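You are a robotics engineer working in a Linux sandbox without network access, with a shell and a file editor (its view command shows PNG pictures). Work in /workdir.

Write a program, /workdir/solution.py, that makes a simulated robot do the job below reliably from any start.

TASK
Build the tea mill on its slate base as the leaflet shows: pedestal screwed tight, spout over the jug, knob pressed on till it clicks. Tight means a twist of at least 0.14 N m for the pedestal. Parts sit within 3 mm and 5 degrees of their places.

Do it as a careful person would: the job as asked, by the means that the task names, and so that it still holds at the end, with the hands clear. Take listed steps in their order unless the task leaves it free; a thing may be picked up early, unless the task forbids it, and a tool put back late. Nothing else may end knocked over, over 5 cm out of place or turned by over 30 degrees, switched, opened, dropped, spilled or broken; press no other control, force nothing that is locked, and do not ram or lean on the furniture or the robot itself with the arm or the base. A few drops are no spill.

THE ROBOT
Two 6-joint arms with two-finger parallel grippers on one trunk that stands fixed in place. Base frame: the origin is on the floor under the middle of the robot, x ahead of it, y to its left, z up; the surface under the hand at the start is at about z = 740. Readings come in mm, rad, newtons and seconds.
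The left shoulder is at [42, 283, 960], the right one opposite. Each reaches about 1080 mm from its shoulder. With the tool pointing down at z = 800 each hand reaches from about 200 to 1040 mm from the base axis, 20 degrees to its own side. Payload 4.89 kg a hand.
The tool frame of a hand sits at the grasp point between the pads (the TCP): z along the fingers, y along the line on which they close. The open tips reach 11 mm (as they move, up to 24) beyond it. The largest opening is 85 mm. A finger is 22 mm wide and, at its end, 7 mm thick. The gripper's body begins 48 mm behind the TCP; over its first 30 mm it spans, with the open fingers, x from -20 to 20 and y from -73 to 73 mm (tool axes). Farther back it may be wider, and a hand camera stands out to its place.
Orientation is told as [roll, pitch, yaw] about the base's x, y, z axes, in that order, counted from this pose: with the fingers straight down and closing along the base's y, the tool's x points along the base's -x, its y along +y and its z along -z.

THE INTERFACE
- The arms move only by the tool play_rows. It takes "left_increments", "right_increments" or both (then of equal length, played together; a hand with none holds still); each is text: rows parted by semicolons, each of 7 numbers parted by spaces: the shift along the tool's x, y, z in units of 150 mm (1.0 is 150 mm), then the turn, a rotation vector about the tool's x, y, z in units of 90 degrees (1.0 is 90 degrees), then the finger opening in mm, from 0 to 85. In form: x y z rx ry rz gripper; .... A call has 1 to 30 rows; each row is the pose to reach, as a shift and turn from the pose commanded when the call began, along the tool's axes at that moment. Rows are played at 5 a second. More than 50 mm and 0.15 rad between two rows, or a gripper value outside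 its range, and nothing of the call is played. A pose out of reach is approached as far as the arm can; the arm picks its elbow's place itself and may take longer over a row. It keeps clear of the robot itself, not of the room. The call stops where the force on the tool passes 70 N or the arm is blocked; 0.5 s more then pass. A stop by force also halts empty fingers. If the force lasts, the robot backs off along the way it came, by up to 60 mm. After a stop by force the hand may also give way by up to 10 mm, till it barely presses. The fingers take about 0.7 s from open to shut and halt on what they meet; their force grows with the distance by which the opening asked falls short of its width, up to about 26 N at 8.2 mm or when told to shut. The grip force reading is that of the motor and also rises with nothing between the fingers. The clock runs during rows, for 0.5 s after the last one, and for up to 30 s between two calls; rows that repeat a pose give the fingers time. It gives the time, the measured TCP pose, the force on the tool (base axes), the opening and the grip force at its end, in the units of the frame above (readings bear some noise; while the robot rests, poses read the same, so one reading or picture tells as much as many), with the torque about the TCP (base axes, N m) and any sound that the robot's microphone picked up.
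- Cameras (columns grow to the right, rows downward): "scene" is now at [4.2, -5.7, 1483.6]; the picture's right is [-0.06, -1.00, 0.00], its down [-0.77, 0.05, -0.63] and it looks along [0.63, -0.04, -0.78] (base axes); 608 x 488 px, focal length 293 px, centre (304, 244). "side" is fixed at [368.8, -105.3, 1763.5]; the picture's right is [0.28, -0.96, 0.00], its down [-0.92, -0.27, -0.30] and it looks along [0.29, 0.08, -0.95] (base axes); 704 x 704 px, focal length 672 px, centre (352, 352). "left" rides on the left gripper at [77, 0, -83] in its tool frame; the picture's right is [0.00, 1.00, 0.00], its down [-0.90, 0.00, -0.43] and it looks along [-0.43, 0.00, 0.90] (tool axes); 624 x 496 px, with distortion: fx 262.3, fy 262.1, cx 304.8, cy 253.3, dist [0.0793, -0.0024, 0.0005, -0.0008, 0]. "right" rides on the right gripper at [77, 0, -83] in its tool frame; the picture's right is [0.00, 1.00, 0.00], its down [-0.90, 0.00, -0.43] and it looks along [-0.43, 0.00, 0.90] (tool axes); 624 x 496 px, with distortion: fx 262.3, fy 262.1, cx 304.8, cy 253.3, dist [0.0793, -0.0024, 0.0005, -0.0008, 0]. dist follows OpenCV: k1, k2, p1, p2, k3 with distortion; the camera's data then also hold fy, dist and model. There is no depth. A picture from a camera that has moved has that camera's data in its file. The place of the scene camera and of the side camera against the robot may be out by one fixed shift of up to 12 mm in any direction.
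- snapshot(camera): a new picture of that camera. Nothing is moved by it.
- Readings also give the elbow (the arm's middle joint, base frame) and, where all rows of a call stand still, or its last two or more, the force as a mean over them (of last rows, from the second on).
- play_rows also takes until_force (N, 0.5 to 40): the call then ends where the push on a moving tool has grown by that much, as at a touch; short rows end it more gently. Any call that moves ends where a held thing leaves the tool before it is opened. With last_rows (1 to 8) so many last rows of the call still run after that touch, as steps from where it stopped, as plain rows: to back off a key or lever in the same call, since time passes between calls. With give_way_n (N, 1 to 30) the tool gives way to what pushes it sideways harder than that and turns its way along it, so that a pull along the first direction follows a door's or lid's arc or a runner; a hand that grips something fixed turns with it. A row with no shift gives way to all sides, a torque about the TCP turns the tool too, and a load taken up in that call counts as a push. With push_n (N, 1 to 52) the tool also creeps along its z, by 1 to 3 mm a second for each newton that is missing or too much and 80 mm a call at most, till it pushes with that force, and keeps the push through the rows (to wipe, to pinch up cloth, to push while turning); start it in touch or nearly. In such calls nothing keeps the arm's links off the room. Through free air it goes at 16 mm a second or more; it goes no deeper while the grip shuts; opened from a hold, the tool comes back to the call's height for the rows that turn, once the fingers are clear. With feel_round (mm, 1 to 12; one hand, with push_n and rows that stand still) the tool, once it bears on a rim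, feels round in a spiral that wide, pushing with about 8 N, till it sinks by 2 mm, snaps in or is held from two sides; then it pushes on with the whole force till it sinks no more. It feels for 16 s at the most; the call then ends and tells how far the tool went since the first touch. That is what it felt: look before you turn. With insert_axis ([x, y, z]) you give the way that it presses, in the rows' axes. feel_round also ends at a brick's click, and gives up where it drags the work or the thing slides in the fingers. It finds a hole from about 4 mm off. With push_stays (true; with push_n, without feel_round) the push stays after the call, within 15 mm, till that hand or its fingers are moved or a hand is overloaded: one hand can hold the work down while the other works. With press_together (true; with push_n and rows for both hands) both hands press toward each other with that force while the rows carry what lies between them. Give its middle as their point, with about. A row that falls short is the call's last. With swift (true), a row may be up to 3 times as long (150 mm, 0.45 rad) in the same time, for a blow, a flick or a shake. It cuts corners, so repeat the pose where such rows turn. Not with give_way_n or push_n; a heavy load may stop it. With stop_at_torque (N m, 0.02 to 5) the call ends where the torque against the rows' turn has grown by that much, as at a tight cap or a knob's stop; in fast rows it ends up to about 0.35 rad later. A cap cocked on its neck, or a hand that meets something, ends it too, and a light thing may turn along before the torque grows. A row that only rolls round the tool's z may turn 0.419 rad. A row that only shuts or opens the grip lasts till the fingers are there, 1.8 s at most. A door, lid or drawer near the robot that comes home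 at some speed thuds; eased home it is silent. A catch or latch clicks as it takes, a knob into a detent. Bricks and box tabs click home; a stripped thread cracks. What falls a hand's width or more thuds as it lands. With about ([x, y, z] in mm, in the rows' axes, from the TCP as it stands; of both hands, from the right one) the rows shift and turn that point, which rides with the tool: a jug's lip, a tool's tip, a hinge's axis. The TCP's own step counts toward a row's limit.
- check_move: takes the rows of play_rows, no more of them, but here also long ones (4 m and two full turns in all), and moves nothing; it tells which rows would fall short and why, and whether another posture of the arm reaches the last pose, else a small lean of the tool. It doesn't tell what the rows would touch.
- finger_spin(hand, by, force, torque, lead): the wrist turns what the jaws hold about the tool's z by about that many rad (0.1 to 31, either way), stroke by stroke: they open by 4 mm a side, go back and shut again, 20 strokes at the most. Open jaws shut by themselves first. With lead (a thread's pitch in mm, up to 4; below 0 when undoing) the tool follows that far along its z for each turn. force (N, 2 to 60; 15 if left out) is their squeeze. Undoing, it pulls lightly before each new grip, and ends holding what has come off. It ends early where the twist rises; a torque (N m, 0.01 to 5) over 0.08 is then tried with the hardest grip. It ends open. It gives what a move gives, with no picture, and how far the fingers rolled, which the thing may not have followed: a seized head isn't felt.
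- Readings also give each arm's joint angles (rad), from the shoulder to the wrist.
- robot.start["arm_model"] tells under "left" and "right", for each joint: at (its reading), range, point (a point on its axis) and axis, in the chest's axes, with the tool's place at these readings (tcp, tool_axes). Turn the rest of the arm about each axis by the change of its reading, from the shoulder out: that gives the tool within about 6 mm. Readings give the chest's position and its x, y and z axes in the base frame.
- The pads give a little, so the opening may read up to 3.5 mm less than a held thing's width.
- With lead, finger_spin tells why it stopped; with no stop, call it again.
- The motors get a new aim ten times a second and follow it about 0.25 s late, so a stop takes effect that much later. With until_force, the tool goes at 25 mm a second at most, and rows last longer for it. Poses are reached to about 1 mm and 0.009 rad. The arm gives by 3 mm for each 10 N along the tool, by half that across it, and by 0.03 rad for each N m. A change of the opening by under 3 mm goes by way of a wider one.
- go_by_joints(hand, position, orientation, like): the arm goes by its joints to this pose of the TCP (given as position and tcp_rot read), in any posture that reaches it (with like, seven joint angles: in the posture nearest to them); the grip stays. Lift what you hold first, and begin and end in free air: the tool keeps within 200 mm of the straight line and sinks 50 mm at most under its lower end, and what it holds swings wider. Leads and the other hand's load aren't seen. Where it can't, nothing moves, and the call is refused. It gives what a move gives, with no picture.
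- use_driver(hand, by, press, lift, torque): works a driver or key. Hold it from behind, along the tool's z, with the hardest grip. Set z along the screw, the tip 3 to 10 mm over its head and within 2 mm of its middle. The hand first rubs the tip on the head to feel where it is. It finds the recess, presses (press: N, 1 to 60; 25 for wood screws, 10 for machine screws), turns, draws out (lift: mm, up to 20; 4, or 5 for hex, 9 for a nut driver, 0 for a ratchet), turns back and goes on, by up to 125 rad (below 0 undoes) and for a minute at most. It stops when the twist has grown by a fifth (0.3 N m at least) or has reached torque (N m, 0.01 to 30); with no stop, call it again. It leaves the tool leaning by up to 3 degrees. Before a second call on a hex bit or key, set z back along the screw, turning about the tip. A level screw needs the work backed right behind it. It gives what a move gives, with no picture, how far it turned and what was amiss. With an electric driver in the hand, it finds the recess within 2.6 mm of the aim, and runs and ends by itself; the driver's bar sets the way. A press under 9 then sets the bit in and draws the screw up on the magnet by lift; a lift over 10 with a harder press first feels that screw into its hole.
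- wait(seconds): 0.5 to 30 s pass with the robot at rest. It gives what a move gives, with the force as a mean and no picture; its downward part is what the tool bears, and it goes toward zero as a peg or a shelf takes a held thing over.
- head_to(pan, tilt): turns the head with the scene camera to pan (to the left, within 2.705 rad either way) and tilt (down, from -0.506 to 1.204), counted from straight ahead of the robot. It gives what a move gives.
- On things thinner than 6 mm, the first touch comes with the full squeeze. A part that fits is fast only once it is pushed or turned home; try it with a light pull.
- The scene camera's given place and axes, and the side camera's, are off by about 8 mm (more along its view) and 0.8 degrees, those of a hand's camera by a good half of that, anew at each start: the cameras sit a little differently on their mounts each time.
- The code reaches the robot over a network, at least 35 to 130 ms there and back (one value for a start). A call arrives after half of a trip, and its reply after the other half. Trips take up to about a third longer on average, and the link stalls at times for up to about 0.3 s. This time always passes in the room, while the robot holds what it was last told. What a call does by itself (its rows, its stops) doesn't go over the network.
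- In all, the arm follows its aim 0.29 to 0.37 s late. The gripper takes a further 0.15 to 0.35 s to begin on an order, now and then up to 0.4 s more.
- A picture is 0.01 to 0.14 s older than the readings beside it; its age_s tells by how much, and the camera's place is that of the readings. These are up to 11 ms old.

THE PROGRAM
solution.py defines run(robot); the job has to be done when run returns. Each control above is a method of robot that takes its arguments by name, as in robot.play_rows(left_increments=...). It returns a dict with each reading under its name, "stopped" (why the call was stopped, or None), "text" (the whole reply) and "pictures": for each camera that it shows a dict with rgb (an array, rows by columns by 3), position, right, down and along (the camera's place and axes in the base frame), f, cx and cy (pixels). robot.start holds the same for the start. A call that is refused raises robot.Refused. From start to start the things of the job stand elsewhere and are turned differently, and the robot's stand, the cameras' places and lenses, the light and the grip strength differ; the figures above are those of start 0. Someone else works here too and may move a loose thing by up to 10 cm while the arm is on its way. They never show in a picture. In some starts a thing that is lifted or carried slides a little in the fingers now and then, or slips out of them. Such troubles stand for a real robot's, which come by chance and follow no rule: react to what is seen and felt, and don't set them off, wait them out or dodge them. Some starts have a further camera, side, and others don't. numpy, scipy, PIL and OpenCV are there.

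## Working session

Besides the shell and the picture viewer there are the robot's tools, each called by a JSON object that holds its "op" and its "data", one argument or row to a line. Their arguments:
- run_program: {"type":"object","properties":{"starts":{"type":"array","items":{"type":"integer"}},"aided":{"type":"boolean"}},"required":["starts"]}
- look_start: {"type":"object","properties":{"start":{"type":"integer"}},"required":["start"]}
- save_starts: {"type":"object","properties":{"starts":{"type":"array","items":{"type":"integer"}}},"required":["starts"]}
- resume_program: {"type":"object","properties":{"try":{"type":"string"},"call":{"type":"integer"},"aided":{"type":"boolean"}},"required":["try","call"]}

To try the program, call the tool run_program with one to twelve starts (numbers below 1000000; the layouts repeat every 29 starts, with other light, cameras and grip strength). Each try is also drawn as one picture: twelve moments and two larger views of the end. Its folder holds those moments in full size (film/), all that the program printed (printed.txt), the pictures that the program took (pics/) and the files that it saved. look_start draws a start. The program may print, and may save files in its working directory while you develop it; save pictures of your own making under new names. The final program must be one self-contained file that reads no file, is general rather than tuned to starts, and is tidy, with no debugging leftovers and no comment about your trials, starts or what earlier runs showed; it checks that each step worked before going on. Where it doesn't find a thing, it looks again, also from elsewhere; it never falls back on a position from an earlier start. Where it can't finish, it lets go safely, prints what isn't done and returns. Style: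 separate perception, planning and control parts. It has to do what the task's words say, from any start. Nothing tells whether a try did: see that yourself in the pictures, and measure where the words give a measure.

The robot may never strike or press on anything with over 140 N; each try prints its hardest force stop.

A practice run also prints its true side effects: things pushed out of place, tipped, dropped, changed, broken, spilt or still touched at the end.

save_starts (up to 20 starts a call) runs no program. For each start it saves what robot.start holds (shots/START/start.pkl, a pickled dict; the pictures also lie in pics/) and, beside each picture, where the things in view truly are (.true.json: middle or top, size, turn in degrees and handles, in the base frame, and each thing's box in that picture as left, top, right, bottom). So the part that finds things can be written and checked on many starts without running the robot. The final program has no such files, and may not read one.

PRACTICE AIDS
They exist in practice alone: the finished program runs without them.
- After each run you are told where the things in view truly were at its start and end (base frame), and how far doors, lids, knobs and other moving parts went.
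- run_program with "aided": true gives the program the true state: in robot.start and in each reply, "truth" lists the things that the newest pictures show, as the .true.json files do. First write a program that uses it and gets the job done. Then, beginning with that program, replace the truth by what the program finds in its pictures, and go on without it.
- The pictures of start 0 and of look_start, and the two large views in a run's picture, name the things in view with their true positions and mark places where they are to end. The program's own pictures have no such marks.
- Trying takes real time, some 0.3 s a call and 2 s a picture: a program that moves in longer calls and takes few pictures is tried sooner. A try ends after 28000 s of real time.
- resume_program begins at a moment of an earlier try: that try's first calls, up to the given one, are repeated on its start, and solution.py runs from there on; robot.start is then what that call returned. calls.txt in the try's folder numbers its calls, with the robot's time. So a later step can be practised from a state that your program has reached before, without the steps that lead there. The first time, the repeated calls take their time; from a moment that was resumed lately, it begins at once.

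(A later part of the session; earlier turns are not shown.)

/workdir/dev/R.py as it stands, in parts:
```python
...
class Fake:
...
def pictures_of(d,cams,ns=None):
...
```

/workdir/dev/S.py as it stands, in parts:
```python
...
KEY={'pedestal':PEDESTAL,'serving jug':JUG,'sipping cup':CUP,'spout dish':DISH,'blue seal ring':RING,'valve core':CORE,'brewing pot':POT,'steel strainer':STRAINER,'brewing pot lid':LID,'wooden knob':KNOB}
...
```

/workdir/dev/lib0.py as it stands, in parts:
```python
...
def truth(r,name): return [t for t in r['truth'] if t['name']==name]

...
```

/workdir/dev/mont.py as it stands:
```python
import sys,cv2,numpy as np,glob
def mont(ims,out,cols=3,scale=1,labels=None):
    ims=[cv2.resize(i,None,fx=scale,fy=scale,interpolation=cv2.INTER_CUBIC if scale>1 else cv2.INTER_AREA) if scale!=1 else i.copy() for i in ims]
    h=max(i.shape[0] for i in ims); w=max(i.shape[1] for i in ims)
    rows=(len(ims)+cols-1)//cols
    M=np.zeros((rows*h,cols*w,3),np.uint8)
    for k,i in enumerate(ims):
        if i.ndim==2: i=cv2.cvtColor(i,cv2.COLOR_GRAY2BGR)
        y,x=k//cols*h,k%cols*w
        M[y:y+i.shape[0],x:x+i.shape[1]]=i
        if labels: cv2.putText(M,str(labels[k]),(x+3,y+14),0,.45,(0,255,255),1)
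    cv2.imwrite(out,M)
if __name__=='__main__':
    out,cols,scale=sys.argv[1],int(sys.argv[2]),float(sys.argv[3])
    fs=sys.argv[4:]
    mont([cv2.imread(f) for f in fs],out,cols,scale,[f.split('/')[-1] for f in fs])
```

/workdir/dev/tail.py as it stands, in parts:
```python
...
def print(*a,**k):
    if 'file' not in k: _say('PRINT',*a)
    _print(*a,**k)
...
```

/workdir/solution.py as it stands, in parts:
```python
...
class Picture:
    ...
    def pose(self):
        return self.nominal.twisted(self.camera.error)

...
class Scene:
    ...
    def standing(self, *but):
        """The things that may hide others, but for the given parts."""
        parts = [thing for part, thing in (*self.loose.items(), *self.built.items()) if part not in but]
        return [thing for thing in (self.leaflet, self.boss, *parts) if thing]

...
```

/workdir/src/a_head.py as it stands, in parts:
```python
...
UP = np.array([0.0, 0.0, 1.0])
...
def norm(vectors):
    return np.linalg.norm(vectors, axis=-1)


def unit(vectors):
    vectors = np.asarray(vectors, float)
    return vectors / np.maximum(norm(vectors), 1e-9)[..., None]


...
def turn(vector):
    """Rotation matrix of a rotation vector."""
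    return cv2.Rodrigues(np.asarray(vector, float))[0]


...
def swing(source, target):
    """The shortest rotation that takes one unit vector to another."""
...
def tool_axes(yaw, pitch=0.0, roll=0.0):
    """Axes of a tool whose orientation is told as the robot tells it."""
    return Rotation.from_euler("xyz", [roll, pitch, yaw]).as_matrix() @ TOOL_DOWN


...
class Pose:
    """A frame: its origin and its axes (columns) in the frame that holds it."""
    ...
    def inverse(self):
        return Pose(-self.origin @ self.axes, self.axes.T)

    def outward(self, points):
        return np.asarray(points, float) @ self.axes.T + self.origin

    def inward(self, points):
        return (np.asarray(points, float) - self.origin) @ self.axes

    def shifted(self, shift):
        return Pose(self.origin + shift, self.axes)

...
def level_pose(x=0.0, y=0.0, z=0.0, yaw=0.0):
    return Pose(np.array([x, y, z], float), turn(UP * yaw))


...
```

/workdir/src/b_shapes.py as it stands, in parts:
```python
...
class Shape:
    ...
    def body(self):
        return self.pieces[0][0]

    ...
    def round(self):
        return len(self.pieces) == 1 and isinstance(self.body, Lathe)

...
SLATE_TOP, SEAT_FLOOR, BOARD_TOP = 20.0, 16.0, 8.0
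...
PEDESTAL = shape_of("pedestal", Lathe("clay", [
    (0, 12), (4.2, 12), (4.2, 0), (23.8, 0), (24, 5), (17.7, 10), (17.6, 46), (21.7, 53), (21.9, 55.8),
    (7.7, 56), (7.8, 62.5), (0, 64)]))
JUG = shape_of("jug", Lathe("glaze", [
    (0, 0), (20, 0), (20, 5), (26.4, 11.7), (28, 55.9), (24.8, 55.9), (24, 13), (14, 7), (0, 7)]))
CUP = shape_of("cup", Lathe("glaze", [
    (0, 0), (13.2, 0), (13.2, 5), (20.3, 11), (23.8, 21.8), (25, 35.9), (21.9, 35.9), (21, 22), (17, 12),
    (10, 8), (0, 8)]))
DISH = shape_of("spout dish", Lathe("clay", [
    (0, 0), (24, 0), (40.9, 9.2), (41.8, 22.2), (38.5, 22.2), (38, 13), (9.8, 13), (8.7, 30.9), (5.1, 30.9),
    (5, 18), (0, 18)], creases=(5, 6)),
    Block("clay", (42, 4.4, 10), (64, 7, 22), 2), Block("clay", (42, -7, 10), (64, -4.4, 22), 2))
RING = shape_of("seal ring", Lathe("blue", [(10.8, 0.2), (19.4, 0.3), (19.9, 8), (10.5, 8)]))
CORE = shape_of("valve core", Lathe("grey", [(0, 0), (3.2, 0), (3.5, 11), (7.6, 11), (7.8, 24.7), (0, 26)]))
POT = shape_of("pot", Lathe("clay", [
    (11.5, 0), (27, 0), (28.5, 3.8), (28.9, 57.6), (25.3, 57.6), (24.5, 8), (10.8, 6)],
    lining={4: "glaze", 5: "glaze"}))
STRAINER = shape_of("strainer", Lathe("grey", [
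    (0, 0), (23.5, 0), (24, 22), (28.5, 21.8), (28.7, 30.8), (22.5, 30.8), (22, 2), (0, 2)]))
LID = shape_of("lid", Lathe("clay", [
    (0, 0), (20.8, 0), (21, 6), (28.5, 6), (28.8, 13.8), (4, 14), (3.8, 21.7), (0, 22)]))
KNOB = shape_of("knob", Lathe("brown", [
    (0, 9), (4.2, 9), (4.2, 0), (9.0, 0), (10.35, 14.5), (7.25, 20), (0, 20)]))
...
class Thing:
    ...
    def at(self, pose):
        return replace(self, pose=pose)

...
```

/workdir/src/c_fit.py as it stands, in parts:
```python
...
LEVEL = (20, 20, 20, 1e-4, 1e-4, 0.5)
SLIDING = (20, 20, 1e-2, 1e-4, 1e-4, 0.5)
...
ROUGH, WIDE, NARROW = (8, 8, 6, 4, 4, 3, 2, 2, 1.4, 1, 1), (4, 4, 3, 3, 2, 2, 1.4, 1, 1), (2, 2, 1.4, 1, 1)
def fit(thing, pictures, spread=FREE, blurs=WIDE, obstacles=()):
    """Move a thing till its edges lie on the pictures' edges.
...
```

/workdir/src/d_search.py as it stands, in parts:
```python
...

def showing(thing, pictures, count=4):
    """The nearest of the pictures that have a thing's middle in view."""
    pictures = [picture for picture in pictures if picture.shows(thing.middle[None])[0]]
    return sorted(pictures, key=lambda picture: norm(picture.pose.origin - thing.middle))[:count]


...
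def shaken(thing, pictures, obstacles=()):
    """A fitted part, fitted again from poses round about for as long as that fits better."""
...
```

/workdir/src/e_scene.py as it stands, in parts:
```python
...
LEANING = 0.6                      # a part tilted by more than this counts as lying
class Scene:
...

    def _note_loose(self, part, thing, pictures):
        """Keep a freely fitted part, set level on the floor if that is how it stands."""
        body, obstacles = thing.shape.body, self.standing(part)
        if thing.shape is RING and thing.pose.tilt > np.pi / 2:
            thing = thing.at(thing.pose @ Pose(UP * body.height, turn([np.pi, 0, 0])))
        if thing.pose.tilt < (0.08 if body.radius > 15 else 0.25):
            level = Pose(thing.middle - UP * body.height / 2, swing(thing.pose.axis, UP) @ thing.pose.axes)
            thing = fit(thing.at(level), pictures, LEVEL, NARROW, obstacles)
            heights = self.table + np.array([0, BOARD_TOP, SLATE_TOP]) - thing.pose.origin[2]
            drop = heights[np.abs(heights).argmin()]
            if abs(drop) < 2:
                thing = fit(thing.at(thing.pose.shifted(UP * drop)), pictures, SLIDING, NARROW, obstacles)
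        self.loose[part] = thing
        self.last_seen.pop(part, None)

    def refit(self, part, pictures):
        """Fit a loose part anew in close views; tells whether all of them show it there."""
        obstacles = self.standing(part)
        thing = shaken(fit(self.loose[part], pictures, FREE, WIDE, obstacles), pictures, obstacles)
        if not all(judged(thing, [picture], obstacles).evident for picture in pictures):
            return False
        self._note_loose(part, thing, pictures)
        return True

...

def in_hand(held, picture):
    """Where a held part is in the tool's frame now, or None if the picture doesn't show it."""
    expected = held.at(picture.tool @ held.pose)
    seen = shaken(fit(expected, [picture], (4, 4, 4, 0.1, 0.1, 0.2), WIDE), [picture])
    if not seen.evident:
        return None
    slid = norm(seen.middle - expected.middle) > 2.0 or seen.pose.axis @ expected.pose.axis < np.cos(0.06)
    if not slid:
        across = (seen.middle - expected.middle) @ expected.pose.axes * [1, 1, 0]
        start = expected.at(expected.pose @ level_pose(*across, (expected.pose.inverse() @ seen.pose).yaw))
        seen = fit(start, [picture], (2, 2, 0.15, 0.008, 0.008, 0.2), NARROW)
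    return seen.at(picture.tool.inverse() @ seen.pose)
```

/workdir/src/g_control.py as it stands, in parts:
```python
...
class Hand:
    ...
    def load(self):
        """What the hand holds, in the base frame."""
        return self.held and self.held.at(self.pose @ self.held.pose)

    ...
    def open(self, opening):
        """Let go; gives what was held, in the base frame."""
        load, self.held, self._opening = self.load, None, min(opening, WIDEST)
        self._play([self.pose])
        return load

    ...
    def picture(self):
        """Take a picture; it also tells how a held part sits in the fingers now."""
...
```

```bash
cd /workdir && sed -n '/HANDLE valve core/,/CHECK/p' runs/015_start65/log.txt | cut -c1-230 | head -40; echo; sed -n '/HANDLE lid/,/HANDLE knob/p' runs/015_start65/log.txt | cut -c1-230 | head -50;  echo; sed -n '/HANDLE cup 1/,/CHECK/p' runs/015_start67/log.txt | cut -c1-230 | head -12; sed -n '/HANDLE lid/,/CHECK/p' runs/015_start67/log.txt | cut -c1-230 | head -12
```

```text
[219 597s] HANDLE valve core
[222 612s]   refit True valve core [406.3 375.  748.9] foot 736.8 tilt 22.1 yaw -2.9 s 0.79 l 0.98 | err [-4.7 -3.  -4.1] tilt 0 yaw 66.0
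[224 617s]   refit True valve core [407.2 375.5 750.2] foot 737.9 tilt 19.5 yaw -2.2 s 0.65 l 0.94 | err [-3.8 -2.5 -2.8] tilt 0 yaw 66.0
[230 627s]   held by left cost 0.34 gap 15.6 at [-0.25  0.   37.75] axis [ 0.01 -0.   -1.  ]
[233 633s]   in hand [ 7.19  0.18 -2.23] dtilt 18.5 gap 15.6 valve core [584.9 101.6 883.9] foot 871.5 tilt 18.6 yaw -33.0 s 0.63 l 0.94 | err [-0.1 -0.4 -1.1] tilt 20 yaw 33.0
[233 633s]   slate True [505.43  96.09 739.66] -168.03
[233 633s]   base spout dish [581.1 100.1 831.1] foot 815.7 tilt 0.0 yaw -168.0 s 0.66 l 0.57 | err [ 0.3 -0.2 -0.9] tilt 0 yaw -167.0
[233 633s] PRINT valve core: the hand can't put it on its seat
[233 633s] SET DOWN valve core
[234 633s]   in hand [-0.12 -0.16  0.05] dtilt 0.0 gap 15.6 valve core [584.8 101.8 883.8] foot 871.5 tilt 18.6 yaw -33.0 s 0.63 l 0.94 | err [-0.2 -0.2 -1.2] tilt 20 yaw 33.0
[237 653s]   in hand [-0.04 -0.1   0.02] dtilt 0.0 gap 15.6 valve core [593.1 -11.3 775.5] foot 762.5 tilt 0.1 yaw -116.9 s 0.71 l 0.61 | err [ 0.1  0.7 -0.5] tilt 1 yaw -54.0
[238 656s]     play_rows {'until_force': 4.0} stopped in row 10 (left hand): the force on the tool changed by as much as was asked; the commanded pose now l [] [591.0, -16.4, 775.0] F [1.1, -0.6, 1.9] gap 15.6
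[240 660s] HANDLE valve core
[242 670s]   refit True valve core [590.2 -12.8 755.5] foot 742.5 tilt 0.0 yaw -116.9 s 0.76 l 0.97 | err [-0.8  0.2  2.5] tilt 0 yaw -54.0
[244 677s]   refit True valve core [591.4 -13.6 752.7] foot 739.7 tilt 0.0 yaw -116.9 s 0.81 l 0.98 | err [ 0.4 -0.6 -0.3] tilt 0 yaw -54.0
[250 688s]   held by left cost 0.23 gap 15.7 at [ 0.07  0.   37.44] axis [ 0. -0. -1.]
[253 695s]   in hand [ 3.02  1.86 -3.29] dtilt 6.1 gap 15.7 valve core [577.6  99.7 886.1] foot 873.1 tilt 5.8 yaw 153.5 s 0.63 l 0.87 | err [-3.4  0.7  3.1] tilt 0 yaw -144.0
[253 695s]   slate True [505.92  95.99 739.66] -168.18
[253 695s]   base spout dish [581.4  99.7 831.1] foot 815.7 tilt 0.0 yaw -168.5 s 0.62 l 0.93 | err [ 0.6 -0.5 -0.9] tilt 0 yaw -167.0
[255 698s]   in hand [-4.8  -2.75  3.05] dtilt 9.9 gap 15.7 valve core [584.8  98.7 878.9] foot 866.1 tilt 9.8 yaw 153.9 s 0.57 l 0.93 | err [-0.2 -0.3 -0.1] tilt 6 yaw -144.0
[255 698s]   slate True [505.69  95.74 739.66] -168.08
[255 698s]   base spout dish [581.   99.6 831.1] foot 815.7 tilt 0.0 yaw -168.4 s 0.62 l 0.90 | err [ 0.3 -0.6 -0.9] tilt 0 yaw -167.0
[257 702s]   in hand [ 3.8  -0.18 -1.72] dtilt 7.1 gap 15.7 valve core [579.5 100.1 883.1] foot 870.2 tilt 6.7 yaw 153.6 s 0.59 l 0.87 | err [-1.5 -0.9  2.1] tilt 4 yaw -143.0
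[257 702s]   slate True [505.99  96.07 739.66] -168.17
[257 702s]   base spout dish [581.1  99.9 831.1] foot 815.7 tilt 0.0 yaw -168.4 s 0.64 l 0.94 | err [ 0.3 -0.3 -0.9] tilt 0 yaw -167.0
[259 706s]   in hand [-3.    0.58  2.7 ] dtilt 2.8 gap 15.7 valve core [584.1  99.8 879.1] foot 866.1 tilt 2.6 yaw 153.9 s 0.58 l 0.92 | err [ 0.1 -0.2 -0.9] tilt 3 yaw -143.0
[259 706s]   slate True [506.06  95.82 739.66] -168.17
[259 706s]   base spout dish [581.3  99.7 831.1] foot 815.7 tilt 0.0 yaw -168.4 s 0.63 l 0.94 | err [ 0.5 -0.5 -0.9] tilt 0 yaw -167.0
[264 713s]   aimed [580.65  99.7  873.85] off [-0.75 -0.2  13.55]
[265 715s]     play_rows {'until_force': 4.0} stopped in row 6 (left hand): the force on the tool changed by as much as was asked; the commanded pose now li [] [581.0, 99.8, 873.3] F [1.2, -0.1, 0.7] gap 15.7
[265 715s]   FASTEN foot off [ 0.38  0.18 -0.55]
[270 721s]   slate True [506.03  96.09 739.66] -168.15
[270 721s]   CHECK True [0.42 0.1  0.9 ] valve core [581.3  99.8 848.8] foot 835.8 tilt 0.9 yaw 153.9 s 0.78 l 0.94 | err [ 0.3 -0.2 -0.2] tilt 0 yaw -143.0

[319 817s] HANDLE lid
[321 826s]   refit True lid [551.  447.9 750.7] foot 739.7 tilt 0.0 yaw -0.0 s 0.74 l 0.98 | err [ 0.  -0.1 -0.3] tilt 0 yaw -51.0
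[323 831s]   refit True lid [551.1 448.  750.7] foot 739.7 tilt 0.0 yaw -0.0 s 0.76 l 0.97 | err [ 0.1 -0.  -0.3] tilt 0 yaw -51.0
[330 843s] PRINT lid: the fingers didn't shut on it
[330 843s] HANDLE lid
[332 849s]   refit False lid [551.1 448.  750.7] foot 739.7 tilt 0.0 yaw -0.0 s 0.76 l 0.97 | err [-56.9 -37.   -0.3] tilt 0 yaw -51.0
[332 849s]   LOSE lid [551.07 447.98 750.66]
[332 849s] PRINT lid: it isn't where it was
[332 849s] LOOK ROUND lid
[342 872s]   slate False [505.66  96.02 739.66] -168.15
[342 872s] search
      lid: lid [608.1 485.2 750.7] foot 739.7 tilt 0.0 yaw 0.0 s 0.80 l 0.99 | err [ 0.1  0.2 -0.3] tilt 0 yaw -51.0
[342 872s]   recheck missing ['lid', 'knob']
[342 872s] HANDLE lid
[345 889s]   refit True lid [608.3 486.  750.7] foot 739.7 tilt 0.0 yaw -0.0 s 0.72 l 0.98 | err [ 0.3  1.  -0.3] tilt 0 yaw -51.0
[347 894s]   refit True lid [608.4 485.4 750.7] foot 739.7 tilt 0.0 yaw -0.0 s 0.73 l 0.98 | err [ 0.4  0.4 -0.3] tilt 0 yaw -51.0
[355 905s]   held by left cost 0.64 gap 57.7 at [ 0.36 -0.   26.24] axis [-0.  0. -1.]
[357 912s]     play_rows {} stopped in row 16 (left hand): the held thing left the tool; the commanded pose is now the measured one [] [581.1, 102.2, 954.2] F [0.6, -0.2, 0.3] gap 0.0
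[357 912s]   LOSE lid [581.1 102.2 954.2]
[359 915s] PRINT lid: it slipped out of the fingers
[359 915s] LOOK ROUND lid
[369 940s]   slate True [505.66  96.05 739.66] -168.13
[369 940s] search
      lid: None
[369 940s]   search_above lid: lid [570.4 110.7 914.6] foot 903.6 tilt 0.0 yaw 0.0 s 0.72 l 0.91 | err [ 0.4 -0.3 -0.4] tilt 0 yaw -99.0
[369 940s]   base jug [505.2  83.6 783.6] foot 755.7 tilt 0.0 yaw -21.9 s 0.76 l 0.81 | err [ 0.2 -0.4 -0.4] tilt 0 yaw 105.0
[369 940s]   base cup [426.9  42.3 773.6] foot 755.7 tilt 0.0 yaw 45.2 s 0.81 l 0.86 | err [-0.1  0.3 -0.4] tilt 0 yaw -83.0
[369 940s]   base cup [412.  114.6 773.6] foot 755.7 tilt 0.0 yaw -44.6 s 0.81 l 0.86 | err [ 0.  -0.4 -0.4] tilt 0 yaw -30.0
[369 940s]   recheck missing ['lid', 'knob']
[369 940s] HANDLE lid
[371 972s]   refit True lid [570.3 110.6 915.5] foot 904.5 tilt 0.0 yaw 0.0 s 0.61 l 0.99 | err [ 0.3 -0.4  0.5] tilt 0 yaw -99.0
[373 978s]   refit True lid [570.5 110.7 914.4] foot 903.4 tilt 0.0 yaw 0.0 s 0.67 l 0.98 | err [ 0.5 -0.3 -0.6] tilt 0 yaw -99.0
[381 991s]   held by left cost 0.55 gap 57.6 at [-0.12  0.   26.15] axis [ 0. -0. -1.]
[384 995s]   in hand [ 0.12 -0.22  4.46] dtilt 0.5 gap 57.6 lid [581.4  99.9 931.8] foot 920.8 tilt 0.4 yaw 0.0 s 0.76 l 0.96 | err [-0.6 -0.1 -1.2] tilt 0 yaw -98.0
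[384 995s]   slate True [505.39  96.48 739.66] -168.08
[384 995s]   base strainer [580.  100.5 888.1] foot 872.7 tilt 0.0 yaw -30.0 s 0.75 l 0.59 | err [-0.   0.5 -0.9] tilt 0 yaw 166.0
[385 998s]   aimed [580.55 100.33 928.28] off [-0.05  0.37  9.72]
[386 1000s]     play_rows {'until_force': 4.0} stopped in row 5 (left hand): the force on the tool changed by as much as was asked; the commanded pose now li [] [580.4, 101.3, 928.1] F [-0.1, -1.1, 0.3] gap 57.6
[386 1000s]   FASTEN foot off [-0.31  0.89 -0.18]
[391 1008s]   slate True [505.5   96.17 739.66] -167.98
[391 1008s]   CHECK True [ 0.35 -0.06  0.33] lid [580.7 100.5 908.6] foot 897.6 tilt 0.3 yaw 0.0 s 0.75 l 0.98 | err [-0.3 -0.5 -0.4] tilt 0 yaw -98.0
[391 1008s] HANDLE knob

[115 369s] HANDLE cup 1
[118 381s]   refit True cup [725.6 -11.5 757.5] foot 739.6 tilt 0.0 yaw 0.0 s 0.85 l 0.87 | err [-0.4 -0.5 -0.5] tilt 0 yaw 42.0
[120 384s]   refit True cup [725.7 -11.3 757.5] foot 739.6 tilt 0.0 yaw 0.0 s 0.83 l 0.89 | err [-0.3 -0.3 -0.5] tilt 0 yaw 42.0
[123 391s] PRINT cup 1: the fingers met something on the way to it
[123 391s] HANDLE cup 1
[127 406s]   refit True cup [725.8 -11.  757.5] foot 739.6 tilt 0.0 yaw -0.0 s 0.87 l 0.88 | err [-0.2 -0.  -0.5] tilt 0 yaw 42.0
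[129 409s]   refit True cup [725.9 -10.9 757.5] foot 739.6 tilt 0.0 yaw -0.0 s 0.84 l 0.89 | err [-0.1  0.1 -0.5] tilt 0 yaw 42.0
[140 424s]   held by left cost 0.07 gap 48.4 at [ 0.06  0.   40.91] axis [-0. -0. -1.]
[143 429s]   in hand [-0.48 -1.45 -2.02] dtilt 2.2 gap 48.1 cup [579.1  59.4 858.9] foot 840.9 tilt 2.1 yaw 0.0 s 0.86 l 0.93 | err [ 0.1  0.4 -0.1] tilt 2 yaw 43.0
[143 429s]   slate True [482.85  75.61 739.59] -32.92
[145 432s]   in hand [ 0.02 -0.08 -0.  ] dtilt 0.0 gap 48.1 cup [577.4  59.8 797.7] foot 779.8 tilt 0.2 yaw -0.0 s 0.87 l 0.92 | err [ 0.4 -0.2 -0.3] tilt 1 yaw 43.0
[145 432s]   slate True [483.23  75.97 739.59] -32.93
[313 766s] HANDLE lid
[316 782s]   refit True lid [643.1 267.2 752. ] foot 741.1 tilt 7.2 yaw 0.2 s 0.82 l 0.94 | err [-2.9  1.2 -7. ] tilt 0 yaw 75.0
[316 782s] PRINT lid: the fingers can't get at it
[316 782s] HANDLE lid
[318 795s]   refit True lid [645.5 266.1 755.8] foot 744.9 tilt 8.8 yaw -0.8 s 0.85 l 0.99 | err [-0.5  0.1 -3.2] tilt 0 yaw 75.0
[320 799s]   refit True lid [645.6 265.8 758.6] foot 747.6 tilt 0.0 yaw -0.5 s 0.80 l 0.98 | err [-0.4 -0.2 -0.4] tilt 0 yaw 75.0
[326 813s]   held by left cost 0.56 gap 58.0 at [-0.06  0.   26.51] axis [ 0. -0. -1.]
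[329 820s]   in hand [-0.42 -0.38 -0.05] dtilt 0.2 gap 58.0 lid [426.3 126.9 935.9] foot 924.9 tilt 0.1 yaw -15.2 s 0.79 l 0.93 | err [ 0.3 -0.1 -1.1] tilt 0 yaw 61.0
[329 820s]   slate True [483.1   75.07 739.6 ] -32.84
[329 820s]   base strainer [425.6 125.9 888. ] foot 872.6 tilt 0.0 yaw -45.3 s 0.85 l 0.66 | err [-0.4 -0.1 -1. ] tilt 0 yaw -62.0
[334 826s]   aimed [425.96 126.33 924.07] off [-0.06 -0.73  8.93]
[335 828s]     play_rows {'until_force': 4.0} stopped in row 5 (left hand): the force on the tool changed by as much as was asked; the commanded pose now li [] [426.1, 126.8, 923.8] F [0.0, -1.1, 0.5] gap 58.0
```

```bash
cd /workdir && ls runs/015_start60 runs/015_start60/film; cat runs/015_start60/printed.txt; python3 - <<'EOF'
import json,glob
j=json.load(open(glob.glob('shots/2/**/*scene*.true.json',recursive=True)[0]))
print(json.dumps(j)[:1500])
EOF
```

```text
runs/015_start60:
calls.txt
film
film.png
log.txt
pics
printed.txt
replies.pkl
solution.py

runs/015_start60/film:
00_0s.png
01_26s.png
02_66s.png
03_99s.png
04_159s.png
05_280s.png
06_348s.png
07_411s.png
08_509s.png
09_631s.png
10_745s.png
11_887s.png
cup 2: it isn't where it was
The tea mill is built.
{"time_s": 0.0, "things": [{"name": "slate base", "centre": [598.0, 92.0, 756.0], "size": [260.0, 150.0, 32.0], "yaw": -179.0, "tilt": 0, "foot_top_z": [740.0, 772.0], "box": [260, 202, 317, 274]}, {"name": "spout dish", "centre": [504.0, -167.0, 762.0], "size": [106.0, 84.0, 31.0], "yaw": -78.0, "tilt": 20, "foot_top_z": [730.0, 795.0], "box": [361, 250, 400, 281]}, {"name": "blue seal ring", "centre": [380.0, 388.0, 744.0], "size": [40.0, 40.0, 8.0], "yaw": -7.0, "tilt": 0, "foot_top_z": [740.0, 748.0], "box": [162, 285, 179, 300]}, {"name": "valve core", "centre": [784.0, 385.0, 753.0], "size":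 [16.0, 16.0, 26.0], "yaw": -78.0, "tilt": 0, "foot_top_z": [740.0, 766.0]}, {"name": "brewing pot", "centre": [630.0, 270.0, 777.0], "size": [58.0, 58.0, 58.0], "yaw": -90.0, "tilt": 0, "foot_top_z": [748.0, 806.0], "box": [222, 204, 244, 231]}, {"name": "steel strainer", "centre": [710.0, 270.0, 763.0], "size": [58.0, 58.0, 31.0], "yaw": -90.0, "tilt": 0, "foot_top_z": [748.0, 779.0], "box": [230, 192, 248, 210]}, {"name": "brewing pot lid", "centre": [633.0, 430.0, 756.0], "size": [58.0, 58.0, 22.0], "yaw": 21.0, "tilt": 14, "foot_top_z": [736.0, 775.0], "box": [175, 211, 194, 226]}, {"name": "serving jug", "centre": [816.0, -269.0, 768.0], "size": [56.0, 56.0, 56.0], "yaw": -61.0, "tilt": 0, "foot_top_z": [740.0, 796.0], "box": [396, 177, 416, 199]}, {"name": "sipping cup", "centre": [728.0, -231.0, 766.0], "size": [50.0, 50.0, 36.0], "yaw": 86.0, "tilt": 0, "foot_top_z": [748.0,
```

View /workdir/runs/015_start60/film.png

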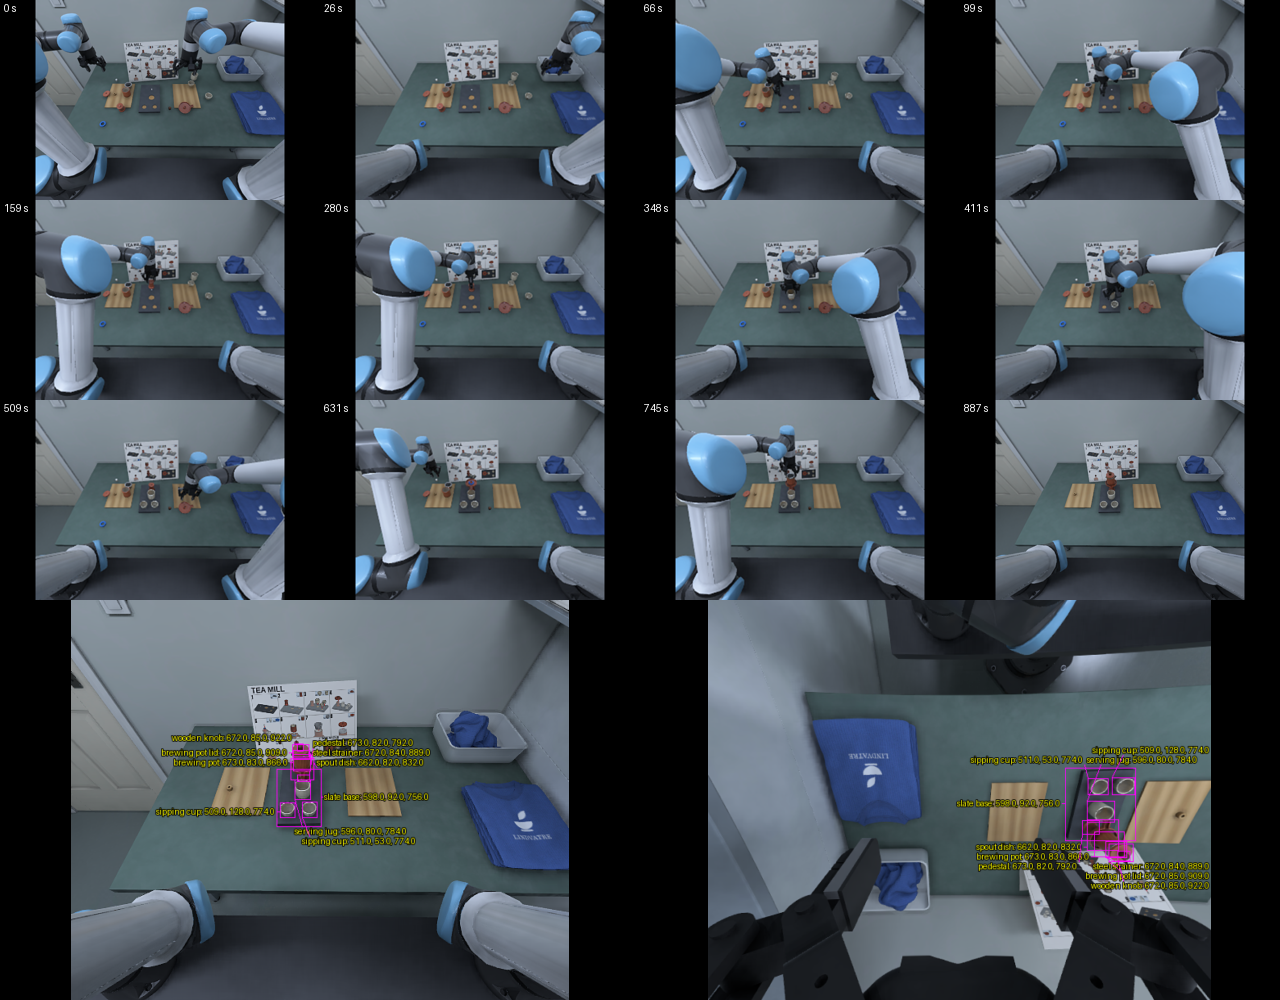

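```bash
cd /workdir && cat dev/S.py | head -40; cat > dev/t18.py <<'EOF'
from R import *
import sys
np.set_printoptions(precision=1,suppress=True,linewidth=200)
# true place of the held part in the tool frame, picture by picture
NAME={'pedestal':PEDESTAL,'serving jug':JUG,'sipping cup':CUP,'spout dish':DISH,'blue seal ring':RING,'valve core':CORE,'brewing pot':POT,'steel strainer':STRAINER,'brewing pot lid':LID,'wooden knob':KNOB}
for d in sorted(glob.glob('/workdir/runs/01[3-9]_start*/replies.pkl')):
    start,log=pickle.load(open(d,'rb'))
    last=start; truth={}; hold={}
    for n,(name,k,r) in enumerate(log,1):
        if isinstance(r,tuple): continue
        if name!='snapshot':
            for h in ('left','right'):
                rows=k.get(h+'_increments')
                if rows:
                    op=float(rows.split(';')[-1].split()[-1])
                    a=r[h+'_tcp_rot']; T=Pose(np.array(r[h+'_position'],float),tool_axes(a[2],a[1],a[0]))
                    if op==0 and h not in hold and truth:
                        t=min(truth['all'],key=lambda t:norm(T.outward([0,0,30])-t['centre'])+1e3*(t['name'] not in NAME))
                        hold[h]=[t['name'],T.inward(t['centre'])*[1,0,1],T.inward(T.origin-UP),t['tilt']]
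                    elif op>0: hold.pop(h,None)
            if name=='finger_spin': hold={}
            last=r; continue
        if r.get('truth'): truth['all']=r['truth']
        h=k['camera']
        if h in hold and r.get('truth'):
            a=last[h+'_tcp_rot']; T=Pose(np.array(last[h+'_position'],float),tool_axes(a[2],a[1],a[0]))
            tt=[t for t in r['truth'] if t['name']==hold[h][0]]
            if not tt: continue
            t=min(tt,key=lambda t:norm(T.origin-t['centre']))
            p=T.inward(t['centre']); dp=p-hold[h][1]
            if norm(dp)>1.9: print(d[14:26],n,t['name'],dp,'tilt',hold[h][3],'->',t['tilt'],'down',T.inward(T.origin-UP))
            hold[h][1]=p; hold[h][3]=t['tilt']
EOF
python3 dev/t18.py; python3 - <<'EOF'
import pickle
st,log=pickle.load(open('/workdir/runs/015_start67/replies.pkl','rb'))
for n in range(120,125):
    name,k,r=log[n-1]; print(n,name,{a:(b[-70:] if isinstance(b,str) else b) for a,b in k.items()}, r.get('right_position'),r.get('left_position'),r.get('stopped'),r.get('right_wrist_force'),r.get('right_joint angles'))
EOF
```

```text
"dev access to the source pieces"
import glob,pickle,sys,time,json
from mont import mont
for _f in sorted(glob.glob('/workdir/src/[a-z]_*.py')): exec(compile(open(_f).read(),_f,'exec'))
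np.set_printoptions(precision=3,suppress=True,linewidth=200)
gam=lambda x:(255*(x/255.)**.7).astype(np.uint8)
KEY={'pedestal':PEDESTAL,'serving jug':JUG,'sipping cup':CUP,'spout dish':DISH,'blue seal ring':RING,'valve core':CORE,'brewing pot':POT,'steel strainer':STRAINER,'brewing pot lid':LID,'wooden knob':KNOB}
def pic_of(l,cams):
    r=l[4]; gap=l[5] if len(l)>5 and np.isscalar(l[5]) else 85
    return Picture(l[2],cams[l[1]],Pose(np.array(l[3],float),tool_axes(r[2],r[1],r[0])),gap)
def true_slate(T):
    t=[t for t in T if t['name']=='slate base'][0]
    return Thing(SLATE,level_pose(t['centre'][0],t['centre'][1],740,np.radians(t['yaw'])))
def overlay(things,pic,half=None,size=300,obstacles=(),centre=None):
    pts=[visible_edges(t,pic,obstacles)[1] for t in things]
    q=np.concatenate(pts) if len(pts) else np.zeros((0,2))
    if len(q)==0: q=pic.size[None]/2
    c=(q.max(0)+q.min(0))/2 if centre is None else centre; half=half or (np.ptp(q,axis=0).max()*.6+5)
    s=size/(2*half); M=np.array([[-s,0,size/2+s*c[0]],[0,-s,size/2+s*c[1]]])
    im=gam(cv2.warpAffine(pic.rgb[...,::-1].copy(),M,(size,size),flags=cv2.INTER_CUBIC))
    for k,p in enumerate(pts):
        for u in p@M[:,:2].T+M[:,2]: cv2.circle(im,(int(u[0]*8),int(u[1]*8)),7,[(0,255,0),(0,255,255),(255,0,255)][k%3],-1,cv2.LINE_AA,3)
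    return im
def whole(things,pic,obstacles=()):
    im=gam(pic.rgb[...,::-1].copy())
    for k,t in enumerate(things):
        for u in visible_edges(t,pic,obstacles)[1]: cv2.circle(im,(int(u[0]*8),int(u[1]*8)),5,[(0,255,0),(0,255,255),(255,0,255)][k%3],-1,cv2.LINE_AA,3)
    return im
def desc(t): return 'None' if t is None else f"{t.shape.name} {t.middle.round(1)} foot {t.pose.origin[2]:.1f} tilt {np.degrees(t.pose.tilt):.1f} yaw {np.degrees(t.pose.yaw):.1f} s {t.support:.2f} l {t.likeness:.2f}"
PAL=np.array([(0,120,0),(160,80,80),(0,200,255),(0,120,160),(255,120,0),(0,0,255),(200,0,200),(150,255,150),(255,255,255)],np.float32)
def classes(p): return (p.colours@PAL).astype(np.uint8)
013_start60/ 163 spout dish [ -0.1 -10.8  -0.1] tilt 20 -> 0 down [-0. -0.  1.]
013_start62/ 144 sipping cup [ 0.5  1.3 -1.8] tilt 0 -> 3 down [-0. -0.  1.]
013_start62/ 193 spout dish [ 0.5  7.6 -0.1] tilt 0 -> 0 down [ 0. -0.  1.]
013_start63/ 207 spout dish [ 0.2 10.3 -0.2] tilt 6 -> 1 down [0. 0. 1.]
013_start63/ 256 valve core [0.7 0.1 2.9] tilt 0 -> 0 down [-0. -0.  1.]
013_start64/ 172 spout dish [ 0.8 10.9  0.1] tilt 13 -> 1 down [0. 0. 1.]
013_start65/ 185 spout dish [ 0.6  4.9 -0.4] tilt 0 -> 0 down [-0.  0.  1.]
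013_start67/ 61 pedestal [-0.1  0.3  5.5] tilt 0 -> 0 down [ 0. -0.  1.]
013_start67/ 189 spout dish [-0.7 -5.2 -0.1] tilt 0 -> 0 down [0. 0. 1.]
015_start20/ 189 spout dish [-0.  10.2 -0.9] tilt 0 -> 0 down [ 0. -0.  1.]
015_start59/ 159 spout dish [-0.3 -4.9 -0.8] tilt 0 -> 0 down [-0.  0.  1.]
015_start60/ 57 pedestal [0.8 0.4 5.6] tilt 13 -> 0 down [-0. -0.  1.]
015_start60/ 188 spout dish [-0.1 10.7 -0.5] tilt 20 -> 1 down [-0. -0.  1.]
015_start61/ 177 spout dish [ 0.5  5.4 -0.8] tilt 0 -> 0 down [ 0. -0.  1.]
015_start65/ 188 spout dish [ 0.1  5.3 -0.7] tilt 0 -> 0 down [ 0. -0.  1.]
015_start65/ 384 brewing pot lid [0.1 0.4 3.8] tilt 0 -> 0 down [-0. -0.  1.]
015_start67/ 202 spout dish [-0.2 -6.1 -0.7] tilt 0 -> 0 down [0. 0. 1.]
015_start67/ 281 brewing pot [ 0.  -0.4  2.6] tilt 0 -> 0 down [ 0. -0.  1.]
120 snapshot {'camera': 'right'} None None None None None
121 play_rows {'right_increments': ' 68.00000; 0.00705 -0.00575 -0.00818 0.00127 -0.00000 0.00013 68.00000'} [725.6, -11.0, 817.9] [340.3, 402.4, 1348.3] None [0.8, 0.3, -0.5] [0.379, 0.855, 0.0, 1.192, 2.047, 1.569, 1.426]
122 play_rows {'right_increments': ' 68.00000; -0.00224 -0.00083 0.24383 0.00127 0.00000 -0.00115 68.00000', 'until_force': 4.0} [723.3, -12.6, 783.6] [340.3, 402.3, 1348.4] None [-0.8, -0.3, 0.6] [0.377, 0.89, 0.0, 1.222, 2.115, 1.569, 1.426]
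123 play_rows {'right_increments': ' 68.00000; -0.00063 0.01872 -0.23080 0.00127 0.00000 -0.00115 68.00000'} [727.3, -11.6, 818.4] [340.3, 402.3, 1348.4] None [-0.2, -0.6, 0.2] [0.375, 0.859, 0.0, 1.18, 2.033, 1.567, 1.424]
124 play_rows {'right_increments': '.00000; -0.94361 -3.54672 -3.53011 -0.00155 -0.00398 -0.66781 85.00000'} [339.6, -401.2, 1353.2] [340.3, 402.3, 1348.4] None [0.2, -0.6, -0.2] [-0.429, -0.393, 0.0, 1.297, 0.908, 1.571, -0.435]
```

```bash
cd /workdir && cat > dev/cases.py <<'EOF'
"replay a run with its own source and dump in_hand / refit cases"
import sys,copy
from R import *
import R
d=sys.argv[1]
src=open(d+'/solution.py').read().split('# ---- dev logging')[0]
G=sys.modules['S'].__dict__
exec(compile(src,'old','exec'),G)
OBJ={k:v for k,v in G.items() if isinstance(v,G['Shape'])}
name={id(v):k for k,v in OBJ.items()}
f=Fake(d); cases=[]
def T(t): return (name[id(t.shape)],t.pose.origin,t.pose.axes)
def P(p): return (p.n,p.camera.error.copy(),p.camera.table_tint.copy())
_pi=G['Picture'].__init__
def pi(s,*a,**k): _pi(s,*a,**k); s.n=f.n
G['Picture'].__init__=pi
_ih=G['in_hand']
def ih(held,pic):
    cases.append(('hand',T(held),P(pic))); return _ih(held,pic)
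G['in_hand']=ih
_rf=G['Scene'].refit
def rf(s,part,pics):
    cases.append(('refit',part.name,T(s.loose[part]),[P(p) for p in pics],[T(t) for t in s.standing(part)],s.table,[T(t) for t in s.boards],T(s.slate))); return _rf(s,part,pics)
G['Scene'].refit=rf
try: G['run'](f)
except End: pass
pickle.dump((d,cases),open('tmp/cases_'+os.path.basename(d)+'.pkl','wb')); print(d,f.n,len(f.log),len(cases))
EOF
export OMP_NUM_THREADS=1; (for s in 59 65 20; do python3 dev/cases.py runs/015_start$s; done > tmp/c1.txt 2>&1 &) ; (for s in 61 67 60; do python3 dev/cases.py runs/015_start$s; done > tmp/c2.txt 2>&1 &); sleep 400; cat tmp/c1.txt tmp/c2.txt; grep -A12 search runs/015_start65/log.txt | head -13; grep -A12 search runs/015_start67/log.txt | head -13
```

```text
The tea mill is built.
runs/015_start59 343 343 38
The tea mill is built.
runs/015_start61 359 359 41
[45 99s] search
      pedestal: pedestal [769.5 385.7 771.7] foot 739.7 tilt 0.0 yaw -0.0 s 0.80 l 0.91 | err [-0.5 -0.3 -0.3] tilt 0 yaw 121.0
      jug: jug [ 587.3 -305.3  766.5] foot 765.7 tilt 88.4 yaw 5.8 s 0.72 l 0.76 | err [ 0.3 -0.3  0.5] tilt 89 yaw -179.0
      cup 1: cup [ 721.5 -336.2  757.6] foot 739.7 tilt 0.0 yaw 0.2 s 0.74 l 0.91 | err [ 0.5 -0.2 -0.4] tilt 0 yaw -128.0
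      cup 2: cup [ 495.8 -143.4  765.6] foot 747.7 tilt 0.0 yaw 0.0 s 0.80 l 0.89 | err [-0.2 -0.4 -0.4] tilt 0 yaw 15.0
      spout dish: spout dish [612.4 -98.3 763.1] foot 747.7 tilt 0.0 yaw 167.2 s 0.71 l 0.96 | err [-0.3  0.2  0.1] tilt 0 yaw 168.0
      seal ring: seal ring [352.8 404.3 743.7] foot 739.7 tilt 0.0 yaw 0.0 s 0.82 l 0.99 | err [-0.2  0.3 -0.3] tilt 0 yaw 16.0
      valve core: valve core [411.2 377.4 752.7] foot 739.7 tilt 0.0 yaw -0.0 s 0.79 l 0.97 | err [ 0.2 -0.6 -0.3] tilt 0 yaw 66.0
      pot: pot [558.1 328.6 776.5] foot 747.7 tilt 0.0 yaw 0.0 s 0.81 l 0.76 | err [ 0.1 -0.4 -0.5] tilt 0 yaw 103.0
      strainer: strainer [647.3 380.6 763.1] foot 747.7 tilt 0.0 yaw -0.0 s 0.76 l 0.77 | err [ 0.3 -0.4  0.1] tilt 0 yaw -165.0
      lid: lid [550.8 447.5 750.7] foot 739.7 tilt 0.0 yaw -0.0 s 0.76 l 0.98 | err [-0.2 -0.5 -0.3] tilt 0 yaw -51.0
      knob: knob [ 336.3 -181.4  749.7] foot 739.7 tilt 0.0 yaw 0.0 s 0.78 l 0.66 | err [ 0.3 -0.4 -0.3] tilt 0 yaw 65.0
[45 99s] HANDLE jug
[45 100s] search
      pedestal: pedestal [729.  315.6 779.6] foot 747.6 tilt 0.0 yaw -0.0 s 0.85 l 0.96 | err [ 0.  -0.4 -0.4] tilt 0 yaw 150.0
      jug: jug [ 629.6 -118.7  775.5] foot 747.6 tilt 0.0 yaw 0.0 s 0.89 l 0.88 | err [-0.4 -0.7 -0.5] tilt 0 yaw 139.0
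      cup 1: cup [725.7 -11.3 757.5] foot 739.6 tilt 0.0 yaw -0.0 s 0.88 l 0.89 | err [-0.3 -0.3 -0.5] tilt 0 yaw 42.0
      cup 2: cup [ 644.8 -234.8  765.5] foot 747.6 tilt 0.0 yaw 0.0 s 0.88 l 0.94 | err [-0.2 -0.8 -0.5] tilt 0 yaw -79.0
      spout dish: spout dish [ 425.3 -129.3  755. ] foot 739.6 tilt 0.0 yaw 5.2 s 0.74 l 0.94 | err [-0.7 -0.3  0. ] tilt 0 yaw 6.0
      seal ring: seal ring [850.3 297.  743.6] foot 739.6 tilt 0.0 yaw -0.0 s 0.94 l 1.00 | err [ 0.3 -1.  -0.4] tilt 0 yaw 61.0
      valve core: valve core [665.6 126.4 752.6] foot 739.6 tilt 0.0 yaw 0.0 s 0.85 l 0.97 | err [-0.4 -0.6 -0.4] tilt 0 yaw 68.0
      pot: pot [423.7 368.9 768.4] foot 739.6 tilt 0.0 yaw 0.0 s 0.89 l 0.83 | err [-0.3 -0.1 -0.6] tilt 0 yaw -32.0
      strainer: strainer [533.9 501.4 755. ] foot 739.6 tilt 0.0 yaw 0.0 s 0.84 l 0.72 | err [-0.1 -0.6 -0. ] tilt 0 yaw -17.0
      lid: lid [645.6 265.6 758.6] foot 747.6 tilt 0.0 yaw 0.0 s 0.84 l 0.99 | err [-0.4 -0.4 -0.4] tilt 0 yaw 75.0
      knob: knob [ 642.9 -322.1  749.6] foot 739.6 tilt 0.0 yaw -0.0 s 0.81 l 0.73 | err [-0.1 -1.1 -0.4] tilt 0 yaw 26.0
[45 100s] HANDLE pedestal
```

```bash
cd /workdir && mkdir -p tmp/src_015 && cp src/*.py tmp/src_015/ && python3 - <<'EOF'
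s=open('src/e_scene.py').read()
a=s.index('    def _note_loose(self'); b=s.index('    def refit(self')
s=s[:a]+'''    def _note_loose(self, part, thing, pictures):
        """Keep a freely fitted part: standing on the floor, or else level, if it shows about as well so."""
        height, obstacles, plainer = UP * thing.shape.body.height, self.standing(part), []
        if thing.shape is RING and thing.pose.tilt > np.pi / 2:
            thing = thing.at(thing.pose @ Pose(height, turn([np.pi, 0, 0])))
        if thing.pose.tilt < LEANING:
            level = Pose(thing.middle - height / 2, swing(thing.pose.axis, UP) @ thing.pose.axes)
            level = fit(thing.at(level), pictures, LEVEL, (3,) + NARROW, obstacles)
            drops = self.table + np.array([0, BOARD_TOP, SLATE_TOP]) - level.pose.origin[2]
            plainer = [fit(level.at(level.pose.shifted(UP * drop)), pictures, SLIDING, NARROW, obstacles)
                       for drop in drops if abs(drop) < 3] + [level]
        self.loose[part] = plainest(*plainer, thing)
        self.last_seen.pop(part, None)

'''+s[b:]
a=s.index('def in_hand(')
s=s[:a]+'''def in_hand(held, picture):
    """Where a held part is in the tool's frame now, or None if the picture doesn't show it.

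    One picture tells little of distance. So along the line of sight the part is put where it has
    slid straight down, or where it has kept its height if that would be next to no slide.
    """
    expected = held.at(picture.tool @ held.pose)
    free = shaken(fit(expected, [picture], (4, 4, 4, 0.1, 0.1, 0.2), WIDE), [picture])
    if not free.evident:
        return None
    sight, shift = unit(free.middle - picture.pose.origin), free.middle - expected.middle
    slide = shift - sight * (shift[:2] @ sight[:2]) / max(sight[:2] @ sight[:2], 0.05)
    shift = slide if slide[2] < -1.8 else shift - sight * shift[2] / min(sight[2], -0.2)
    turned = expected.pose @ level_pose(yaw=(expected.pose.inverse() @ free.pose).yaw)
    kept = fit(expected.at(turned.shifted(shift)), [picture], (2, 2, 0.15, 0.008, 0.008, 0.2), NARROW)
    seen = plainest(kept, free)
    return seen.at(picture.tool.inverse() @ seen.pose)


'''
open('src/e_scene.py','w').write(s)
s=open('src/d_search.py').read()
s=s.replace('''def showing(''','''def plainest(*fits):
    """The first of these fits of one thing that shows about as well as the last, the freest one."""
    return next(thing for thing in fits if thing.support > fits[-1].support - 0.08)


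def showing(''')
open('src/d_search.py','w').write(s)
EOF
cat > dev/t19.py <<'EOF'
from R import *
import copy
np.set_printoptions(precision=1,suppress=True,linewidth=200)
G=globals()
old={}; exec(''.join(open(f).read() for f in sorted(glob.glob('tmp/src_015/[a-e]_*.py'))),old)
def run(fn):
    d,cases=pickle.load(open(fn,'rb'))
    out=[]
    def pics(ps,G):
        r=[]
        for n,e,t in ps:
            c=G['Camera'](); c.error=e; c.table_tint=t
            q=pictures_of(d,{'left':c,'right':c},[n])[n]
            p=G['Picture'].__new__(G['Picture']); p.__dict__.update(q.__dict__); p.tool=G['Pose'](q.tool.origin,q.tool.axes); p.nominal=G['Pose'](q.nominal.origin,q.nominal.axes); r.append(p)
        return r
    def T(t,G): return G['Thing'](G[t[0]],G['Pose'](t[1],t[2]))
    def err(t,truth,G):
        tt=[x for x in truth if x['name'] in KEY and KEY[x['name']].name==t.shape.name]
        c=t.middle+(11*t.pose.axes[:,0] if t.shape.name=='spout dish' else 0)
        x=min(tt,key=lambda x:norm(c-x['centre'])); return np.r_[c-x['centre'],np.degrees(t.pose.tilt)-x['tilt'],t.support*10]
    first={}
    for c in cases:
        res=[]
        for g in (old,G):
            if c[0]=='hand':
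                p=pics([c[2]],g)[0]; r=g['in_hand'](T(c[1],g),p)
                res.append(None if r is None else err(r.at(p.tool@r.pose),p.truth,g)); nm=c[1][0]
            else:
                _,nm,t,ps,st,table,boards,slate=c
                if len(ps)==1: first[ps[0][0]]=t; break
                if g is G: t=first[ps[0][0]]
                sc=g['Scene'](); sc.table=table; sc.boards=[T(b,g) for b in boards]; sc.slate=T(slate,g); part=[p for p in g['PARTS'] if p.name==nm][0]
                sc.loose[part]=T(t,g); st=[T(x,g) for x in st]; sc.standing=lambda *b:st
                P=pics(ps,g); p=P[-1]
                res.append(err(sc.loose[part],p.truth,g) if sc.refit(part,P) else None)
        if res:
            bad=any(r is None or norm(r[:3])>1.5 or abs(r[3])>2.5 for r in res)
            if bad: print(d[-7:],c[0],p.n,nm,*res)
            if all(r is not None for r in res): out.append((c[0]=='hand',*[norm(r[:2]) for r in res]))
    return out
out=np.array(sum((run(f) for f in sorted(glob.glob('tmp/cases_*.pkl'))),[]))
for k in (0,1): o=out[out[:,0]==k]; print(k,len(o),np.sqrt((o[:,1:]**2).mean(0)).round(2).tolist())
EOF
sleep 300; cat tmp/c1.txt tmp/c2.txt
```

```text
The tea mill is built.
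runs/015_start59 343 343 38
valve core: the hand can't put it on its seat
lid: the fingers didn't shut on it
lid: it isn't where it was
lid: it slipped out of the fingers
The tea mill is built.
runs/015_start65 422 422 54
The tea mill is built.
runs/015_start61 359 359 41
cup 1: the fingers met something on the way to it
lid: the fingers can't get at it
The tea mill is built.
runs/015_start67 379 379 42
cup 2: it isn't where it was
The tea mill is built.
runs/015_start60 349 349 40
```

```bash
cd /workdir && export OMP_NUM_THREADS=1; time python3 dev/t19.py; cat tmp/c1.txt | tail -2
```

```text
The tea mill is built.
runs/015_start65 422 422 54Traceback (most recent call last):
  File "/workdir/dev/t19.py", line 41, in <module>
    out=np.array(sum((run(f) for f in sorted(glob.glob('tmp/cases_*.pkl'))),[]))
                 ~~~^^^^^^^^^^^^^^^^^^^^^^^^^^^^^^^^^^^^^^^^^^^^^^^^^^^^^^^^^^^
  File "/workdir/dev/t19.py", line 41, in <genexpr>
    out=np.array(sum((run(f) for f in sorted(glob.glob('tmp/cases_*.pkl'))),[]))
                      ~~~^^^
  File "/workdir/dev/t19.py", line 38, in run
    if bad: print(d[-7:],c[0],p.n,nm,*res)
                              ^^^
AttributeError: 'Picture' object has no attribute 'n'

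real	0m50.238s
user	0m48.369s
sys	0m1.202s
```

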